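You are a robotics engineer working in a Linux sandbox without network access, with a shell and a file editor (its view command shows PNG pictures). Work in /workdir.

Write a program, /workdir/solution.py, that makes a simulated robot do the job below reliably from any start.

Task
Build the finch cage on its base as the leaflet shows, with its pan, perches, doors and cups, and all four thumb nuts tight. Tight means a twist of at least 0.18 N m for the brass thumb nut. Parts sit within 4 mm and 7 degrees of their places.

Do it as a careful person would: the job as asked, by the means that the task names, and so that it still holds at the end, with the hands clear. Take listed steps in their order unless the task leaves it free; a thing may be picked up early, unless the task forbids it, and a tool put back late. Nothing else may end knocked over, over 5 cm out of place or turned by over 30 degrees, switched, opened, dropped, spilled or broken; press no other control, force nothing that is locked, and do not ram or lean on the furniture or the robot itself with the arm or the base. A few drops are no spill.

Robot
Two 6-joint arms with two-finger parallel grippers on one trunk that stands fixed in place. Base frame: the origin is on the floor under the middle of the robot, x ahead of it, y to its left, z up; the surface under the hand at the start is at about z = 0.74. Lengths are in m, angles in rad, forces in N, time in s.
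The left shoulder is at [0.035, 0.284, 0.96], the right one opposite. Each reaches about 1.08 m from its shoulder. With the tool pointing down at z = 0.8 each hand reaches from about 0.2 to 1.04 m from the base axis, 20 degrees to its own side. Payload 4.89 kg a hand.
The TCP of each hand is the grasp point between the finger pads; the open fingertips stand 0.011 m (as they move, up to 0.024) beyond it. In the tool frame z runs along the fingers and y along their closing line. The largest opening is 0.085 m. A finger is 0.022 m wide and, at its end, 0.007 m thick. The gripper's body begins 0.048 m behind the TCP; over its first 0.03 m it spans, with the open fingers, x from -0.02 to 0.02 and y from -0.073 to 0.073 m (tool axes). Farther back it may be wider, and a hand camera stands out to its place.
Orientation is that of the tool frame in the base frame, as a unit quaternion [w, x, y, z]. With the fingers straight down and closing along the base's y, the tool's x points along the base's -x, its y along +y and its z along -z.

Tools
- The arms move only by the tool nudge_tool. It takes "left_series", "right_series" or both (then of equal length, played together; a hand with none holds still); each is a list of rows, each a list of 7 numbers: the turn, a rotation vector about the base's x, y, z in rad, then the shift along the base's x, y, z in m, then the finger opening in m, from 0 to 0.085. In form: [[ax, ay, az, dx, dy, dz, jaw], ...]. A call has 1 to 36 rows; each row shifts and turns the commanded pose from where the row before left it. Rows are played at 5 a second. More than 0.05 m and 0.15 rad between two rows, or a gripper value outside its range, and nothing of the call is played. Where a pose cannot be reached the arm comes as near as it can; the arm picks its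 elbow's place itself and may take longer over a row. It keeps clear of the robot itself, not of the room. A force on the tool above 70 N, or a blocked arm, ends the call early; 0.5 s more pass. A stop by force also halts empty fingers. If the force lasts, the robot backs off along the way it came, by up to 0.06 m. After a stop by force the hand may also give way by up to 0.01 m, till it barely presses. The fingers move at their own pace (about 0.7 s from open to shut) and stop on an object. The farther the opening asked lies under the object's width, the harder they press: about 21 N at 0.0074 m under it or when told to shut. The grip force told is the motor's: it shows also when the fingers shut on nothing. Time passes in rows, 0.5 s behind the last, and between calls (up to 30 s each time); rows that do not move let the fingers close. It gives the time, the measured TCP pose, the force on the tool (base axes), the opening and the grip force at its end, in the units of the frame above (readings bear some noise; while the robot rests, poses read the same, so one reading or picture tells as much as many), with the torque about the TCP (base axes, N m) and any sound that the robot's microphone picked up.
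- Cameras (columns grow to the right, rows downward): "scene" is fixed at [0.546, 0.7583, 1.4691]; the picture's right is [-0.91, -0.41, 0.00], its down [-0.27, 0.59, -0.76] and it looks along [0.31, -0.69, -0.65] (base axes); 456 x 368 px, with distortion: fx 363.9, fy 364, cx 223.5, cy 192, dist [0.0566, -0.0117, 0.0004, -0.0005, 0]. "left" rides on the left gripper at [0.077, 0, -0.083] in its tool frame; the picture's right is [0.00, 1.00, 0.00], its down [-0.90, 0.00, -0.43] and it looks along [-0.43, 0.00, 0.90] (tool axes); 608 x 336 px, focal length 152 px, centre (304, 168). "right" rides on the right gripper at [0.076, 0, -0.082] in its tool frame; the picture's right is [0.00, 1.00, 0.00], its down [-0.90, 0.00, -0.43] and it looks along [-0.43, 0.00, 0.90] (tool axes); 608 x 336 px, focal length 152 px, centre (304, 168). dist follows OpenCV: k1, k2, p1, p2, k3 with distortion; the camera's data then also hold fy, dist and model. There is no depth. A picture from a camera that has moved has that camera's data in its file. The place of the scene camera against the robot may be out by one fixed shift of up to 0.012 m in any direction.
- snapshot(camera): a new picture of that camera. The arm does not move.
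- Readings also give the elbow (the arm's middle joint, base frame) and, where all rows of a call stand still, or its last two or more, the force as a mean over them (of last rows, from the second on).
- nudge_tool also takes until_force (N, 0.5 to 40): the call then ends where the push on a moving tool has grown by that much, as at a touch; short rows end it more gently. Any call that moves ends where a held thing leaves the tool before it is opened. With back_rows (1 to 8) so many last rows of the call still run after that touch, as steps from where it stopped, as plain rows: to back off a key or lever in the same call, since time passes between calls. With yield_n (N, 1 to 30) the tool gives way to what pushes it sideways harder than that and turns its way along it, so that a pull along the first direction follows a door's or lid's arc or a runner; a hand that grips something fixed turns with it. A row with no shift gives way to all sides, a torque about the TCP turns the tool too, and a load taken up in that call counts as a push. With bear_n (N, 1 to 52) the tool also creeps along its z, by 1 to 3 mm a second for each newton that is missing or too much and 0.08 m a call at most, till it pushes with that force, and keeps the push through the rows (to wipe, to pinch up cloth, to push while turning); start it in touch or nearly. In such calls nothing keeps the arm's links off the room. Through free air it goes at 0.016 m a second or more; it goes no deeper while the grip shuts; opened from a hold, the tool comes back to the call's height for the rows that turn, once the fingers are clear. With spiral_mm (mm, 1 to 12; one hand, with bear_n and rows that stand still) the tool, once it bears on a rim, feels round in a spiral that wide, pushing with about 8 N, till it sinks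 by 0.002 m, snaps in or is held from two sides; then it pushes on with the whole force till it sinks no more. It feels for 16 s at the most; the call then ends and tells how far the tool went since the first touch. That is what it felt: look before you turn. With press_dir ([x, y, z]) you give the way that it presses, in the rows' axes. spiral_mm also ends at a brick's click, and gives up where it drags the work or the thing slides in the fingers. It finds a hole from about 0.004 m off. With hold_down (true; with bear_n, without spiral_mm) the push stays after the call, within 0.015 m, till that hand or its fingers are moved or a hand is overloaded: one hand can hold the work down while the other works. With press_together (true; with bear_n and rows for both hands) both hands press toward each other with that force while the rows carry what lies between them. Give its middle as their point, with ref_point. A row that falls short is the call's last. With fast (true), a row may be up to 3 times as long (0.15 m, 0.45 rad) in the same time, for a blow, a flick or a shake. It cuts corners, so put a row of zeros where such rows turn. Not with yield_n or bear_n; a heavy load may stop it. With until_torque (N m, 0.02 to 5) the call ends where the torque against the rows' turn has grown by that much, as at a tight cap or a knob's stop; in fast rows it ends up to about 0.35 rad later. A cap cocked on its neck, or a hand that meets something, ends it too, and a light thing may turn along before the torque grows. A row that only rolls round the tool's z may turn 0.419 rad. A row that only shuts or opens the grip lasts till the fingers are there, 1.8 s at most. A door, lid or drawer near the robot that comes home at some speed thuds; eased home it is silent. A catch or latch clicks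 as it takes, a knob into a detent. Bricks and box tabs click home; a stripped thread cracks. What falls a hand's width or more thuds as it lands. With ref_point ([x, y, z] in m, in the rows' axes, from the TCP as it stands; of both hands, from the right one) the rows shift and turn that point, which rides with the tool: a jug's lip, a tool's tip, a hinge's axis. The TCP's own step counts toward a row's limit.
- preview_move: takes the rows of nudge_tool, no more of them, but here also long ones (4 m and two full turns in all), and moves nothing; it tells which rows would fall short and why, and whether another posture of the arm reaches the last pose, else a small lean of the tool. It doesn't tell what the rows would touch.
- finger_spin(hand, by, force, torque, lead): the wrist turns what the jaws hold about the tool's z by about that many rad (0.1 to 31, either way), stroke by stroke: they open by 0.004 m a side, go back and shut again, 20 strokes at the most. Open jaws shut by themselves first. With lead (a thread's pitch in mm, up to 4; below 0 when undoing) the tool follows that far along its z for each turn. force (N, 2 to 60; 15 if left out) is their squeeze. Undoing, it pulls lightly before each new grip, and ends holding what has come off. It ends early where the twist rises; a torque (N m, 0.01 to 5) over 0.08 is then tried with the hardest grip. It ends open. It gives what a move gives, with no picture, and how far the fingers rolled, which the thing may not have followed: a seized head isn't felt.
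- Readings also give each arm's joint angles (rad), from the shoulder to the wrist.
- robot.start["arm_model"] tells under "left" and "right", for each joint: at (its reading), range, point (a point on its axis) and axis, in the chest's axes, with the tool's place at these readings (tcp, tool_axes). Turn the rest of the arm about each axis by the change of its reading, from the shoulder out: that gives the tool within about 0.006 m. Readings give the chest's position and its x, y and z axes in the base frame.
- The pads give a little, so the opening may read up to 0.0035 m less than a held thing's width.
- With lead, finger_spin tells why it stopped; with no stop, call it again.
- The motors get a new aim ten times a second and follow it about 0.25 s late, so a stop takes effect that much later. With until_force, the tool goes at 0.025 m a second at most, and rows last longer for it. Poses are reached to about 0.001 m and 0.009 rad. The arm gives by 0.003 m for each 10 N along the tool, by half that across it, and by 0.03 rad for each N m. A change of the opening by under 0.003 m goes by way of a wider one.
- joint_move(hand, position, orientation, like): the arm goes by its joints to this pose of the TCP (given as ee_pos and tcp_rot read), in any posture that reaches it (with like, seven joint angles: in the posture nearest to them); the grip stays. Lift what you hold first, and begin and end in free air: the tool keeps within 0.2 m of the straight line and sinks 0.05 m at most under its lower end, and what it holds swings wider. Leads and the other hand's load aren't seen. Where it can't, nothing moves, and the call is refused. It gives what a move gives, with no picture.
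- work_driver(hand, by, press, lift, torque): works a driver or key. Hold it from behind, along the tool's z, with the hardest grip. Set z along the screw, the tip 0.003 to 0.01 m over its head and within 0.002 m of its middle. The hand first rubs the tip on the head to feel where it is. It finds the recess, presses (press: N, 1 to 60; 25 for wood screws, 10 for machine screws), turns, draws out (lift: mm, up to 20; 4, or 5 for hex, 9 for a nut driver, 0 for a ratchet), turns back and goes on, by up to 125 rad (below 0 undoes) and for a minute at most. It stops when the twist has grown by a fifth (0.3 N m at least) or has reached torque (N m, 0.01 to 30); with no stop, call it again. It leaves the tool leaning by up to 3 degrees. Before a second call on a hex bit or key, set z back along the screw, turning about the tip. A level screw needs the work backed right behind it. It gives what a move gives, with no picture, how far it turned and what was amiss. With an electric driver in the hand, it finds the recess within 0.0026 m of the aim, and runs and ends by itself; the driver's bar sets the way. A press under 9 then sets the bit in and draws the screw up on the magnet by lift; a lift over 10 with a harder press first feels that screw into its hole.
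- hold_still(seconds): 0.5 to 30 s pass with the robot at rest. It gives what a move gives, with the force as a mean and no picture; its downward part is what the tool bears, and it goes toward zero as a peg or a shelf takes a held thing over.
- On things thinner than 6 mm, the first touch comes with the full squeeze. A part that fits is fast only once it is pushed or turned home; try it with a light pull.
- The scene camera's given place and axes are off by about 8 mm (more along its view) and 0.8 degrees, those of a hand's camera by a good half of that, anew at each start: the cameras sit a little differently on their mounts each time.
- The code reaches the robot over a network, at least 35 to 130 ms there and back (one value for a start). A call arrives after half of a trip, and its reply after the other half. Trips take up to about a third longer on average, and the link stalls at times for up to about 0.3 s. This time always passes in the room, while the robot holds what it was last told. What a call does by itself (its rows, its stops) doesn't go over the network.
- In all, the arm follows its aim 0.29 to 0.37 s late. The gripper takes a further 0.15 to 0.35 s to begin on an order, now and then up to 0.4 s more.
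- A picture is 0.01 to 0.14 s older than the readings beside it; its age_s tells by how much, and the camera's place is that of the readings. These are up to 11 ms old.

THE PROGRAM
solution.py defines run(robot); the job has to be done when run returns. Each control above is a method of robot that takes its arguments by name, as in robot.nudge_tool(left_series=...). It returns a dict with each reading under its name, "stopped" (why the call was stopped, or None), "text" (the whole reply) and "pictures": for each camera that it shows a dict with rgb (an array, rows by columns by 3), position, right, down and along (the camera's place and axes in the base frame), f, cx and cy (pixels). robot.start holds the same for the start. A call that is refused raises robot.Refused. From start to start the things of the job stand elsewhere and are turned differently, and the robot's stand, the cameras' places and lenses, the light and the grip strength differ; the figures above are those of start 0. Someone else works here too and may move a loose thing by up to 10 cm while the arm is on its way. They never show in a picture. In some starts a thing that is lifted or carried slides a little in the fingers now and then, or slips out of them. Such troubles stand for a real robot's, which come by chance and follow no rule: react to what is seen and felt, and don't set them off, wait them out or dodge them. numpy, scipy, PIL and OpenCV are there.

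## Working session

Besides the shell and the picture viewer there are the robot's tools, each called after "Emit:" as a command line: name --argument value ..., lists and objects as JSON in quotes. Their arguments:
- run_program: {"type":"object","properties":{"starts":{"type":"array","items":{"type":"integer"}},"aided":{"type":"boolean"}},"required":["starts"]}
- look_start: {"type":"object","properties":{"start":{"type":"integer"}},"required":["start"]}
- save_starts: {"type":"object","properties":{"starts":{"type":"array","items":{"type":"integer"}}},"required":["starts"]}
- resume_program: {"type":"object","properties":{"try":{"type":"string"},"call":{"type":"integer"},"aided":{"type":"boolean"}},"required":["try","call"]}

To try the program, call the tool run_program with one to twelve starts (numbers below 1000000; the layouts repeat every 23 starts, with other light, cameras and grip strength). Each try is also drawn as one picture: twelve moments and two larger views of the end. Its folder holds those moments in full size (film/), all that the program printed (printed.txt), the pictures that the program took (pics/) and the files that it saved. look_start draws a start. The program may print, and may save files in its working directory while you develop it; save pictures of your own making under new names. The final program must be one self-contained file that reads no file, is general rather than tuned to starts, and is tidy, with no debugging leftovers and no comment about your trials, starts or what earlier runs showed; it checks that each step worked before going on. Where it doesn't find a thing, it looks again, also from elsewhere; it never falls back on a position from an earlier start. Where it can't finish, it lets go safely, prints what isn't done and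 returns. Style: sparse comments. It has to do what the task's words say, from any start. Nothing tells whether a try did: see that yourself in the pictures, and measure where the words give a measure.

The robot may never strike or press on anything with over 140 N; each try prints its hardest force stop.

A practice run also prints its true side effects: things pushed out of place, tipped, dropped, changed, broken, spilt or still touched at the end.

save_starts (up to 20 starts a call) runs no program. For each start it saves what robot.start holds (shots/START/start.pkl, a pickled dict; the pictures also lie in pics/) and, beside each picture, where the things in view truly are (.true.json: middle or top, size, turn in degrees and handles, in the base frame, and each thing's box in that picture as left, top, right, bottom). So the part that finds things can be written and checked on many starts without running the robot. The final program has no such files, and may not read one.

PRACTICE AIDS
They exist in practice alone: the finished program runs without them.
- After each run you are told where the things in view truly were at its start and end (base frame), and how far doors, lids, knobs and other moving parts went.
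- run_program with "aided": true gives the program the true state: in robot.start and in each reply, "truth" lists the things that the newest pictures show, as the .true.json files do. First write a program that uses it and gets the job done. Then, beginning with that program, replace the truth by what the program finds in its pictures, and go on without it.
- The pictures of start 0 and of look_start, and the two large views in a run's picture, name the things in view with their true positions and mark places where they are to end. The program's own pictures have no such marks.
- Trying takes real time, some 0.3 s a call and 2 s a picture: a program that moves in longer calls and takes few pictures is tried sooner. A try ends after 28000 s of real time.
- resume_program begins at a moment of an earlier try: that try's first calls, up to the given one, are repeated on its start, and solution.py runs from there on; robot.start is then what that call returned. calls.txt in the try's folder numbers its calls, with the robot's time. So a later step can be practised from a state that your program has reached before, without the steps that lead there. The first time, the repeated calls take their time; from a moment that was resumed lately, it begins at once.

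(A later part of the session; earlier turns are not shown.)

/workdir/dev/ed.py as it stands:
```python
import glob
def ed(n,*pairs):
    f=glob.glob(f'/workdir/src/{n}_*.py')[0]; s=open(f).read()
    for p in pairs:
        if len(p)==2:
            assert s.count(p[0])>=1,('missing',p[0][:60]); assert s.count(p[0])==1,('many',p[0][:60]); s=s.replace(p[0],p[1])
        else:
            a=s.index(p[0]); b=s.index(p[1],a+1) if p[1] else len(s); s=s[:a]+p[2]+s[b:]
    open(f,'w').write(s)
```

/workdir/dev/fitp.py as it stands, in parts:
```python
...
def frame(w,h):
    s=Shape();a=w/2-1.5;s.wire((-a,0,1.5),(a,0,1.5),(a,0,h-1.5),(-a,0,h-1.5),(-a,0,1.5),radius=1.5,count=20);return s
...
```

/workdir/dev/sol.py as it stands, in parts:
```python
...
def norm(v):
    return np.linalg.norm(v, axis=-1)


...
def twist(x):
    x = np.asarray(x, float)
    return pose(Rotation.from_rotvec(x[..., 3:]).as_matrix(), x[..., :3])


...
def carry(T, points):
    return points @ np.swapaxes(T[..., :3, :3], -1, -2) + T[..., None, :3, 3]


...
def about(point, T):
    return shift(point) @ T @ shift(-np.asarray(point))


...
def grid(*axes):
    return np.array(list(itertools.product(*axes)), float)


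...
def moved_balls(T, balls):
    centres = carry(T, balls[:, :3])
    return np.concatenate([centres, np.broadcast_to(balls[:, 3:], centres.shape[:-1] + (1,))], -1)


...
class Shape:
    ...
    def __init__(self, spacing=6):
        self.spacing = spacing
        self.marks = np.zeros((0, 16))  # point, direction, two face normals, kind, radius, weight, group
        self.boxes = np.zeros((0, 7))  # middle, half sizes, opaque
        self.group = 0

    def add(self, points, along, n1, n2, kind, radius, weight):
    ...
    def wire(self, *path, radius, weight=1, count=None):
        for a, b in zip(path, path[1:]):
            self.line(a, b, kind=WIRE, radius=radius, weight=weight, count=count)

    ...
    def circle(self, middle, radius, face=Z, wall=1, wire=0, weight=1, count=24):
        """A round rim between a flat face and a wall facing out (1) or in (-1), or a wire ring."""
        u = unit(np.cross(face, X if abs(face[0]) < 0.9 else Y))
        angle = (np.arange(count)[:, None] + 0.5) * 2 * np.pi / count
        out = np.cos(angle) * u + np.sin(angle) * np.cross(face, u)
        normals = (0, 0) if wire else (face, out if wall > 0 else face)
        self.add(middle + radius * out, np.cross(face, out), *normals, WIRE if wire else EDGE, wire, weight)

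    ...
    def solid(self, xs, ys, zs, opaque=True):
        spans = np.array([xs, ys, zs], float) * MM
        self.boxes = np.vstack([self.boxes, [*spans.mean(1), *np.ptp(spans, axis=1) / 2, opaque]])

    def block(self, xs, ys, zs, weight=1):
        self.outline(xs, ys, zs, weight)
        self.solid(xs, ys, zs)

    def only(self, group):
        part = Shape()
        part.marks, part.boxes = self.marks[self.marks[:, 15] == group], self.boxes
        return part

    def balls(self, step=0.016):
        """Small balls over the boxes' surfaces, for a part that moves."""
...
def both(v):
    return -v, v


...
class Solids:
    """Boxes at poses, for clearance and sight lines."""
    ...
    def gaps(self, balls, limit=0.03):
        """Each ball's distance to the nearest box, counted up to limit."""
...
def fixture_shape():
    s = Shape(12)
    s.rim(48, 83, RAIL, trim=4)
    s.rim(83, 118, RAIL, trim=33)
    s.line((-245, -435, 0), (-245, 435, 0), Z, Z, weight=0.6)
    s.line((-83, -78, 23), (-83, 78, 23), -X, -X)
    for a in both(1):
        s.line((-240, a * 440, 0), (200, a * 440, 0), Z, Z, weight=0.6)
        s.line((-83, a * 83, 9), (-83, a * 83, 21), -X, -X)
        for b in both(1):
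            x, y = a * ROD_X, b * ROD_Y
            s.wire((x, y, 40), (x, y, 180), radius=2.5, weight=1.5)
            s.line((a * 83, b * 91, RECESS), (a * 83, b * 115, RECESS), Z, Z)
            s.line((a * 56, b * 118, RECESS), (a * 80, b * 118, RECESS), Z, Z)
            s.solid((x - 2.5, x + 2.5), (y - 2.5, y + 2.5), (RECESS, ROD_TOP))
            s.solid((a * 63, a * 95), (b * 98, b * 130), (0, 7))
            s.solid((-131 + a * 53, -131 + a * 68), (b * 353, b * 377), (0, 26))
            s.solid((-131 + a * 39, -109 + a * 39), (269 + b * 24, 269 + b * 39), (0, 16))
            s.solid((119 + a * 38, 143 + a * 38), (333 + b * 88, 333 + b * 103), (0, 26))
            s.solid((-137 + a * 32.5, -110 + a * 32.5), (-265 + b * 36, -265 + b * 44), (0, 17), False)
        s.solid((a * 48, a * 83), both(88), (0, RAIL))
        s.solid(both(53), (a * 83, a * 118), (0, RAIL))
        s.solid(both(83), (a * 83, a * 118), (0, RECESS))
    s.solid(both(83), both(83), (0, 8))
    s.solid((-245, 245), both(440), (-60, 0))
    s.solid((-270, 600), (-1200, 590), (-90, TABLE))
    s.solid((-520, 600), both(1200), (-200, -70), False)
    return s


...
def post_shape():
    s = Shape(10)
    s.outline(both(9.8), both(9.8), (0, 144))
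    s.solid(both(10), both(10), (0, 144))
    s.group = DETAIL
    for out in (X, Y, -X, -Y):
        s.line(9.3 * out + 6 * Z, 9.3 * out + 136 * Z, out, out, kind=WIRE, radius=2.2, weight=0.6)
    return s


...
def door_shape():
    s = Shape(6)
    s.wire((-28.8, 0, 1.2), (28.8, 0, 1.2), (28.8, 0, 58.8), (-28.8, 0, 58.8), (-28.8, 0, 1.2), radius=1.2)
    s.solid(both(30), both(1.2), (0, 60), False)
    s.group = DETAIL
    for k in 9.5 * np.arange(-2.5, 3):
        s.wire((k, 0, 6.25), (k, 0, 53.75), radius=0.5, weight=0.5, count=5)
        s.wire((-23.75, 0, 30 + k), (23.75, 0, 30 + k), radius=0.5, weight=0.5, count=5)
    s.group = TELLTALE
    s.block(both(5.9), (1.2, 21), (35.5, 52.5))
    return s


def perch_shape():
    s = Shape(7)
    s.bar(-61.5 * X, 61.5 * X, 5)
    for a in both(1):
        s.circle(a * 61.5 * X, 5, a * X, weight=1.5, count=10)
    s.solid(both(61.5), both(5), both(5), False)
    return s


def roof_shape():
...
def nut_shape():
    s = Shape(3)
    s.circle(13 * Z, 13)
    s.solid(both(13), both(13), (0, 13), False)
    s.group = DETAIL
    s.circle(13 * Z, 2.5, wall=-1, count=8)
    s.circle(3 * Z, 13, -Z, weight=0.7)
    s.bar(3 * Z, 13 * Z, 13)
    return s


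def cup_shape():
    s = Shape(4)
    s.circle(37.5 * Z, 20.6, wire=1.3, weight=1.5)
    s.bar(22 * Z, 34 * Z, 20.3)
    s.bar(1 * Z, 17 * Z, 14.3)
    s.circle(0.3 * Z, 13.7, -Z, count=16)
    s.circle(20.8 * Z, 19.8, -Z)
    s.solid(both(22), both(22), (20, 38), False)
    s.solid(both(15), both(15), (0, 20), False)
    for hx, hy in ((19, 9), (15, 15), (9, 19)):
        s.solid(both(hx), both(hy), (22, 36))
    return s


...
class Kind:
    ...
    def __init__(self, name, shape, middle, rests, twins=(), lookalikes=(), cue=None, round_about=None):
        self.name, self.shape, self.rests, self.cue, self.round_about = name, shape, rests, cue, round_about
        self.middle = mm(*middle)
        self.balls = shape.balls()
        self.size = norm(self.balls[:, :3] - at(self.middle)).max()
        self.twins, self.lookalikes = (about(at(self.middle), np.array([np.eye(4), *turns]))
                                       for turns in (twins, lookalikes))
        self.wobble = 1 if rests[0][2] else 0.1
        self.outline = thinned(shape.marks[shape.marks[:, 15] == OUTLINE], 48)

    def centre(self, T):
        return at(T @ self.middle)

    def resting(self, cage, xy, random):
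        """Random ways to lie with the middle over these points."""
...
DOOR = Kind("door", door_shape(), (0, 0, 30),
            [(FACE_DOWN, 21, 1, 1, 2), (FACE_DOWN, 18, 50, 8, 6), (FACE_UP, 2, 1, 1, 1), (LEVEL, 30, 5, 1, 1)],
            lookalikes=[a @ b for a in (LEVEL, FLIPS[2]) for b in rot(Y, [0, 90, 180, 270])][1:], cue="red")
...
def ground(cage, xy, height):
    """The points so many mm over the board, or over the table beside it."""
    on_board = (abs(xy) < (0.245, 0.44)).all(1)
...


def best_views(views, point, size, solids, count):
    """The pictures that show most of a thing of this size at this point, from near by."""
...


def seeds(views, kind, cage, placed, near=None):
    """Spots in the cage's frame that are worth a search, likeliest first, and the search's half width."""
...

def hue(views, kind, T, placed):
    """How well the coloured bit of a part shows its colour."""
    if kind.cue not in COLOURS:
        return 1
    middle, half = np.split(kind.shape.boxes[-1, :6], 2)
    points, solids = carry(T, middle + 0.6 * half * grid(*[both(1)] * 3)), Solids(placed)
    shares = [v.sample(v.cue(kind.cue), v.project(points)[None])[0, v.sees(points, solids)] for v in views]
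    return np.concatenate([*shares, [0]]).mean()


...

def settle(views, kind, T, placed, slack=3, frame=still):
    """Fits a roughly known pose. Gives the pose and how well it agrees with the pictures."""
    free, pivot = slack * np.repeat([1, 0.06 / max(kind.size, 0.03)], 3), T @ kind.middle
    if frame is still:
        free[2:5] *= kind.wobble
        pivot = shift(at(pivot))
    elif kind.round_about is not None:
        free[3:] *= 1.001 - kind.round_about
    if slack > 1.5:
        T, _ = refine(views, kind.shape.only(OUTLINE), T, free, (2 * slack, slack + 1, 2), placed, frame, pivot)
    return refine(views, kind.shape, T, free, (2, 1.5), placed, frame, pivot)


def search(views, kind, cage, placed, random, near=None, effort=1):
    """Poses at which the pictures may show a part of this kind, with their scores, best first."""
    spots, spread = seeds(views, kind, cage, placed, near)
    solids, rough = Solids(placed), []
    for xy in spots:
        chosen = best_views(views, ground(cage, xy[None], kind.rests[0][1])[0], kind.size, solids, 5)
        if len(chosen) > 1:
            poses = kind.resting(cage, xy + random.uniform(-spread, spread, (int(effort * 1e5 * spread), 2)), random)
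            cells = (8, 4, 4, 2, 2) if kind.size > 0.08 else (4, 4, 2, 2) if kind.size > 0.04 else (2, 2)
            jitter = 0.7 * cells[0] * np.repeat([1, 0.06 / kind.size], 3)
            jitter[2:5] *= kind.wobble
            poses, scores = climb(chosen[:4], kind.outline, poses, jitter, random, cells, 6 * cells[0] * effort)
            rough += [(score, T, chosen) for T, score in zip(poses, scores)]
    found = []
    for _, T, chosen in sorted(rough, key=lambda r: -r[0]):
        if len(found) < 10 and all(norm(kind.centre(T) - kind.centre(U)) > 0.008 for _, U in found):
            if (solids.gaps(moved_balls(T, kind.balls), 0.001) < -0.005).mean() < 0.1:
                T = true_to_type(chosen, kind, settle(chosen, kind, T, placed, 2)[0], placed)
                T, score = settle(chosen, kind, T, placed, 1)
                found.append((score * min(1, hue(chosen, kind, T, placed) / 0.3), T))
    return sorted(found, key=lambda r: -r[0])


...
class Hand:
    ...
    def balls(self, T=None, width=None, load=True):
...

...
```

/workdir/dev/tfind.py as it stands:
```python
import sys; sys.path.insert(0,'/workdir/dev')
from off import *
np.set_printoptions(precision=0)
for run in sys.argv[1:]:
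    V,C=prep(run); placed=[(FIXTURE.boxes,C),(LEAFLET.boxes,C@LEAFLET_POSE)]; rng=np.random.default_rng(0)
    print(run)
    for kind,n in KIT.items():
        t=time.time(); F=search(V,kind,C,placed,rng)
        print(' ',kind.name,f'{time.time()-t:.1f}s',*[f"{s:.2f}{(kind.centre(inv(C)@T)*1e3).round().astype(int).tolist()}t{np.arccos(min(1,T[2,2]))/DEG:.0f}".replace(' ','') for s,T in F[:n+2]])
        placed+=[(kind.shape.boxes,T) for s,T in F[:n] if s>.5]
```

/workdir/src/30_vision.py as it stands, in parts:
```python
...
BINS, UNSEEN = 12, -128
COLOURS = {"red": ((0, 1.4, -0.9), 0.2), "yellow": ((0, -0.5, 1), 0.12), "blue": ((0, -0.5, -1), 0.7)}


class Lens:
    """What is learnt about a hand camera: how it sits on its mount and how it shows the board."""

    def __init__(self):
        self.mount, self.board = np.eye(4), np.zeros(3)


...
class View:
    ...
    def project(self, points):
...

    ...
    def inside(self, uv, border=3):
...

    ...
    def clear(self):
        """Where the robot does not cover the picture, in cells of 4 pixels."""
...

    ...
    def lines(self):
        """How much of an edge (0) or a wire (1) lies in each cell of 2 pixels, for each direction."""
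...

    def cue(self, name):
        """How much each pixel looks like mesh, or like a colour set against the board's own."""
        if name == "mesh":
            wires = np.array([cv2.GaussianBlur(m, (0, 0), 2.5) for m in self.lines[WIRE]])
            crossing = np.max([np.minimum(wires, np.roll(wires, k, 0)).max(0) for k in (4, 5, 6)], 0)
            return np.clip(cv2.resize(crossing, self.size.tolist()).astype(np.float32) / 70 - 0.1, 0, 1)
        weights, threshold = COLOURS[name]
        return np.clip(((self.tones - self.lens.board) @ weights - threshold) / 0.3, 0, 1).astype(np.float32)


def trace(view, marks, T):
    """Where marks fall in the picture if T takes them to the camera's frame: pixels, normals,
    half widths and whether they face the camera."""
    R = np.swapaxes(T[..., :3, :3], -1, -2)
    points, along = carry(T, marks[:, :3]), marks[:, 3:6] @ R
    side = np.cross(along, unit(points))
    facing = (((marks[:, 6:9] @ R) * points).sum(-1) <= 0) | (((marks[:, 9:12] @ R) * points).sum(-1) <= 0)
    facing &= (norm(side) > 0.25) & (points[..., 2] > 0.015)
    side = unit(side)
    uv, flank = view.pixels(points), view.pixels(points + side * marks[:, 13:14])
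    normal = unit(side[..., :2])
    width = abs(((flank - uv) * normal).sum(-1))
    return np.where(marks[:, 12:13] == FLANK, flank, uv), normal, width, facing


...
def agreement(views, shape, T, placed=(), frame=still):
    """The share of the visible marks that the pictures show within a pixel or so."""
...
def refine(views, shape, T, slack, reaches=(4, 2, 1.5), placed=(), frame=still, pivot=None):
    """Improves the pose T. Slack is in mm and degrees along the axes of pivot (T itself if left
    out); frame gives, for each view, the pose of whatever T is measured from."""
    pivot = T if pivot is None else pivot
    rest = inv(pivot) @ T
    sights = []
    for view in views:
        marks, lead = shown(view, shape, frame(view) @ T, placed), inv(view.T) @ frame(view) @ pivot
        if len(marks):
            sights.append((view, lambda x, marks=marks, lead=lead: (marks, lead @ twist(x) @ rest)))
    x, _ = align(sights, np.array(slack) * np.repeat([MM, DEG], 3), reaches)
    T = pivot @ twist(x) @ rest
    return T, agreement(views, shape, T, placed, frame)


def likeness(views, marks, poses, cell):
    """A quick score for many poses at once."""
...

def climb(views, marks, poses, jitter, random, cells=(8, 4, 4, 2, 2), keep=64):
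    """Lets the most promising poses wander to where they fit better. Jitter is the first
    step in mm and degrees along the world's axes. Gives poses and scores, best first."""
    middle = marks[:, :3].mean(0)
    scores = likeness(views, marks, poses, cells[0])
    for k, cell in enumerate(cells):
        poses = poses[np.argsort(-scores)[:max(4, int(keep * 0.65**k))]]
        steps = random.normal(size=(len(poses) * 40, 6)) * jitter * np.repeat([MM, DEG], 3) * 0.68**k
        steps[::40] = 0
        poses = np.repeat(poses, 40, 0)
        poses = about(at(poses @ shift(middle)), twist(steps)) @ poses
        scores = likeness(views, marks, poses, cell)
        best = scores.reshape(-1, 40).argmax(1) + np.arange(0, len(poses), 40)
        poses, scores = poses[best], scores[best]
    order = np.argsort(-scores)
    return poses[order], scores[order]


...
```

```bash
cd /workdir/dev; python3 - <<'E'
from ed import ed
ed(20,("        self.group = 0\n","        self.spots = np.zeros((0, 3))  # points that show the part's colour\n        self.group = 0\n"),
("    def only(self",'''    def paint(self, radius, z, count=10):
        self.spots = np.vstack([self.spots, at(rot(Z, np.arange(count) * 360 / count) @ mm(radius, 0, z))])

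    def only(self'''))
ed(30,("    def cue(self, name):","def trace(",'''    def cue(self, name):
        """How much each pixel looks like mesh, or like a colour set against the board's own."""
        if name not in self.maps:
            if name == "mesh":
                wires = np.array([cv2.GaussianBlur(m, (0, 0), 2.5) for m in self.lines[WIRE]])
                crossing = np.max([np.minimum(wires, np.roll(wires, k, 0)).max(0) for k in (4, 5, 6)], 0)
                value = cv2.resize(crossing, self.size.tolist()) / 70 - 0.1
            else:
                weights, low, high = COLOURS[name]
                value = ((self.tones - self.lens.board) @ weights - low) / (high - low)
            self.maps[name] = (255 * np.clip(value, 0, 1)).astype(np.uint8)
        return self.maps[name]


'''),
("COLOURS =","\n\n\nclass Lens",'COLOURS = {"red": ((0, 1.4, -0.9), 0.15, 0.5), "yellow": ((0, -0.5, 1), 0.08, 0.5), "blue": ((0, -0.5, -1), 0.5, 1.1)}'),
("def climb(",None,'''def climb(judge, poses, middle, jitter, random, cells, keep):
    """Lets the most promising poses wander to where judge(poses, cell) likes them better. Jitter
    is the first step in mm and degrees along the world's axes. Gives poses and scores, best first."""
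    scores = judge(poses, cells[0])
    for k, cell in enumerate(cells):
        poses = poses[np.argsort(-scores)[:20 * keep]]
        crowding = np.tril(cdist(*[at(poses @ middle)] * 2) < 0.02, -1).sum(1)
        poses = poses[crowding < max(2, 0.4 * keep * 0.7**k)][:max(4, int(keep * 0.7**k))]
        steps = random.normal(size=(len(poses) * 40, 6)) * jitter * np.repeat([MM, DEG], 3) * 0.7**k
        steps[::40] = 0
        poses = np.repeat(poses, 40, 0)
        poses = about(at(poses @ middle), twist(steps)) @ poses
        scores = judge(poses, cell)
        best = scores.reshape(-1, 40).argmax(1) + np.arange(0, len(poses), 40)
        poses, scores = poses[best], scores[best]
    order = np.argsort(-scores)
    return poses[order], scores[order]


def vote(views, cue, points):
    """The mean of a cue over the pictures of each point, near pictures counting most."""
    found = total = np.zeros(points.shape[:-1])
    for view in views:
        uv = view.project(points)
        u, v = np.moveaxis(np.clip(uv + 0.5, 0, view.size - 1).astype(int), -1, 0)
        weight = view.clear[v // 4, u // 4] * view.inside(uv) * (0.3 / np.maximum(norm(points - at(view.T)), 0.2)) ** 4
        found, total = found + weight * view.cue(cue)[v, u] / 255, total + weight
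    return found / (total + 0.15)
'''))
ed(40,("    s.group = DETAIL\n    for out in (X, Y, -X, -Y):","    for out in (X, Y, -X, -Y):"),("radius=2.2, weight=0.6","radius=2.2"),
("    s.block(both(5.9), (1.2, 21), (35.5, 52.5))\n","    s.block(both(5.9), (1.2, 21), (35.5, 52.5))\n    s.spots = grid(both(4), (3, 12), (38, 50)) * MM\n"),
("    s.solid(both(61.5), both(5), both(5), False)\n","    s.solid(both(61.5), both(5), both(5), False)\n    s.group = DETAIL\n    s.wire(-58 * X, 58 * X, radius=4.8, weight=0.5)\n"),
("    for a in both(1):\n        s.circle(a * 61.5","    s.group = TELLTALE\n    for a in both(1):\n        s.circle(a * 61.5"),
("    s.bar(3 * Z, 13 * Z, 13)\n","    s.bar(3 * Z, 13 * Z, 13)\n    s.paint(12, 4)\n    s.paint(12, 12)\n"),
("    s.solid(both(22), both(22), (20, 38), False)\n","    for radius, z in ((13, 1), (19.5, 22), (21, 37)):\n        s.paint(radius, z, 12)\n    s.solid(both(22), both(22), (20, 38), False)\n"))
ed(42,("shape.marks[:, 15] == OUTLINE], 48)","np.isin(shape.marks[:, 15], [OUTLINE] if len(lookalikes) else [OUTLINE, TELLTALE])], 48)"),
("(FACE_DOWN, 21, 1, 1, 2), (FACE_DOWN, 18, 50, 8, 6), (FACE_UP, 2, 1, 1, 1), (LEVEL, 30, 5, 1, 1)],","(FACE_DOWN, 21, 1, 1, 2), (rot(X, -60), 16, 2, 1, 2), (FACE_DOWN, 18, 50, 8, 5),\n             (FACE_UP, 2, 1, 1, 1), (LEVEL, 30, 5, 1, 1)],"))
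ed(45,("def hue(","def settle(",'''def hue(views, kind, T):
    """How well the coloured bits of a part show their colour."""
    if not len(kind.shape.spots):
        return np.ones(T.shape[:-2])
    return vote(views, kind.cue, carry(T, kind.shape.spots)).mean(-1)


def credit(views, kind, T, placed, frame=still):
    """How far the pictures bear out a part at this pose, from 0 to 1."""
    groups = [agreement(views, kind.shape.only(g), T, placed, frame) for g in np.unique(kind.shape.marks[:, 15])]
    colour = max([hue([view], kind, frame(view) @ T) for view in views], default=0)
    return (groups[0] + sum(groups)) / (1 + len(groups)) * min(1, colour / 0.4)


def true_to_type(views, kind, T, placed, frame=still):
    """Of the poses with the same outline, the one whose telltale features the pictures show."""
    if len(kind.lookalikes) == 1:
        return T
    telltale = kind.shape.only(TELLTALE)
    return max(T @ kind.lookalikes, key=lambda U: agreement(views, telltale, U, placed, frame)
               + np.mean([hue([view], kind, frame(view) @ U) for view in views]))


'''),
("    return refine(views, kind.shape, T, free, (2, 1.5), placed, frame, pivot)\n","    T = refine(views, kind.shape, T, free, (2, 1.5), placed, frame, pivot)\n    return T, credit(views, kind, T, placed, frame)\n"),
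("T, _ = refine(views, kind.shape.only","T = refine(views, kind.shape.only"),
("def search(",None,'''def close_in(views, kind, poses, random, keep):
    def judge(poses, cell):
        return likeness(views, kind.outline, poses, cell) + 0.5 * hue(views, kind, poses)

    cells = (8, 4, 4, 2, 2) if kind.size > 0.08 else (4, 4, 2, 2) if kind.size > 0.03 else (2, 2)
    jitter = 0.7 * cells[0] * np.repeat([1, 0.06 / kind.girth], 3)
    jitter[2:5] *= kind.wobble
    return climb(judge, poses, kind.middle, jitter, random, cells, keep)


def weigh(views, kind, T, placed):
    T = true_to_type(views, kind, settle(views, kind, T, placed, 1.6)[0], placed)
    T, score = settle(views, kind, T, placed, 1)
    return score, T


def search(views, kind, cage, placed, random, near=None, effort=1):
    """Poses at which the pictures may show a part of this kind, with their scores, best first."""
    spots, spread = seeds(views, kind, cage, placed, near)
    solids, rough = Solids(placed), []
    for xy in spots:
        chosen = best_views(views, ground(cage, xy[None], kind.rests[0][1])[0], kind.size, solids, 5)
        if len(chosen) > 1:
            poses = kind.resting(cage, xy + random.uniform(-spread, spread, (int(effort * 1e5 * spread), 2)), random)
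            poses, scores = close_in(chosen[:4], kind, poses, random, effort * (48 if kind.wobble == 1 else 24))
            rough += [(score, T, chosen) for T, score in zip(poses, scores)]
    found = []
    for _, T, chosen in sorted(rough, key=lambda r: -r[0]):
        rivals = sum(norm(kind.centre(T) - kind.centre(U)) < 0.02 for _, U in found)
        if len(found) < 6 + 3 * KIT[kind] and rivals < 2:
            if (solids.gaps(moved_balls(T, kind.balls), 0.001) < -0.004).mean() < 0.1:
                found.append(weigh(chosen, kind, T, placed))
    distinct = []
    for score, T in sorted(found, key=lambda r: -r[0]):
        if all(norm(kind.centre(T) - kind.centre(U)) > 0.012 + 0.25 * kind.size for _, U in distinct):
            distinct.append((score, T))
    return distinct
'''),
("    free, pivot = slack * np.repeat([1, 0.06 / max(kind.size, 0.03)], 3), T @ kind.middle\n    if frame is still:\n        free[2:5] *= kind.wobble\n",
 "    free, pivot = slack * kind.play, T @ kind.middle\n    if frame is still:\n        free[2:5] *= kind.wobble\n"),
("    jitter = 0.7 * cells[0] * np.repeat([1, 0.06 / kind.girth], 3)\n","    jitter = 0.7 * cells[0] * kind.play\n"))
ed(42,("        self.wobble =","        levers = norm(np.cross(np.eye(3)[:, None], self.balls[:, :3] - at(self.middle))).max(1)\n        self.play = np.r_[1, 1, 1, np.minimum(0.06 / levers, 3)]  # mm and degrees that move it about a mm\n        self.wobble ="))
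ed(30,("    T = pivot @ twist(x) @ rest\n    return T, agreement(views, shape, T, placed, frame)\n","    return pivot @ twist(x) @ rest\n"))
E
cd ..; python3 dev/tfind.py 007_start1 & python3 dev/tfind.py 007_start22 > /tmp/o2; wait; cat /tmp/o2
```

```text
007_start1
  pan 6.4s 0.75[-166,0,11]t0 0.49[178,-414,10]t1 0.45[156,-379,10]t1
  post 5.3s 0.76[5,225,72]t0 0.73[4,-288,72]t0 0.71[4,-226,72]t0 0.69[5,287,72]t0 0.59[-98,-386,10]t90 0.53[140,-476,-2]t90
  front 2.8s 0.67[92,333,70]t3 0.60[167,333,70]t3 0.50[166,-419,5]t87
  back 2.7s 0.63[92,333,70]t3 0.63[167,333,70]t3 0.50[167,-419,4]t93
  roof 2.4s 0.83[174,-408,7]t0 0.49[213,334,7]t1 0.47[164,333,8]t1
  door 2.9s 0.62[-218,255,22]t90 0.59[-32,321,21]t90 0.37[-56,333,24]t94 0.36[-205,279,15]t69
  end 2.6s 0.72[-150,-390,41]t67 0.71[-111,472,29]t64 0.54[187,-423,3]t93 0.53[136,-368,4]t92
  perch 4.2s 0.74[-156,-261,17]t0 0.65[-91,13,5]t0 0.61[129,-488,5]t1 0.59[-165,83,4]t1
  yellow cup 1.9s 0.56[222,337,19]t1 0.45[251,337,5]t73 0.21[-181,-235,18]t75
  blue cup 2.5s 0.51[3,-478,8]t72 0.09[-47,588,6]t72 0.09[-63,560,7]t179
  thumb nut 1.6s 0.85[-130,231,8]t0 0.84[-204,-234,8]t0 0.82[-20,-152,8]t1 0.73[-238,205,8]t1 0.55[261,343,-4]t0 0.49[241,354,8]t0
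007_start22
  pan 7.8s 0.62[-165,0,12]t0 0.44[-99,530,-1]t1 0.41[157,-360,11]t1
  post 4.0s 0.69[4,-287,72]t0 0.64[5,224,72]t0 0.62[5,287,72]t0 0.62[5,-225,72]t0 0.52[296,-247,-2]t90 0.49[-256,-344,-2]t90
  front 2.6s 0.59[92,333,70]t3 0.58[167,333,70]t3 0.40[-106,543,-1]t90
  back 3.7s 0.61[167,333,70]t3 0.55[92,333,70]t3 0.38[175,-377,9]t95
  roof 2.3s 0.73[192,-368,8]t0 0.46[231,334,8]t1 0.45[177,332,5]t1
  door 2.6s 0.61[-228,157,22]t91 0.46[-167,585,14]t87 0.36[-40,233,15]t61 0.36[-101,586,26]t84
  end 2.7s 0.74[-116,509,27]t58 0.71[-169,-436,33]t77 0.46[278,321,41]t122 0.43[271,360,42]t109
  perch 4.0s 0.73[298,-246,5]t1 0.68[-156,-264,16]t1 0.65[-90,-10,5]t2 0.63[-159,83,5]t0
  yellow cup 1.9s 0.58[-238,301,19]t1 0.14[-14,427,19]t1 0.13[9,-139,19]t72
  blue cup 1.8s 0.43[-61,-466,8]t177 0.14[-91,577,6]t71 0.13[-56,564,8]t76
  thumb nut 1.7s 0.81[-56,-338,8]t1 0.74[15,-165,8]t1 0.68[-152,386,8]t1 0.63[-13,421,8]t1 0.44[-235,324,8]t1 0.39[-255,287,-4]t1
```

```bash
cd /workdir; ls; ls dev src runs; wc -l src/*
```

```text
dev
pics
runs
shots
solution.py
src
start0
dev:
__pycache__
alltruth.py
ba.py
build.py
ed.py
fitfix.py
fitp.py
fitp2.py
kit.py
lg
meas.py
mont.py
mounts.pkl
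off.py
sol.py
sol0.py
tfind.py
up.py
vis.py
x_base.py
x_poses.py

runs:
002_start1
004_start2
005_start2
006_start0
006_start13
006_start3
006_start9
007_start1
007_start13
007_start14
007_start17
007_start18
007_start21
007_start22
007_start3
007_start4
007_start5
007_start7
007_start9
008_start1
008_start4
009_start18
010_start2
011_start2
012_start2
013_start2
014_start2

src:
10_geom.py
20_shape.py
30_vision.py
40_parts.py
42_kinds.py
45_find.py
50_rig.py
  199 src/10_geom.py
  127 src/20_shape.py
  302 src/30_vision.py
  195 src/40_parts.py
   60 src/42_kinds.py
  146 src/45_find.py
  108 src/50_rig.py
 1137 total
```

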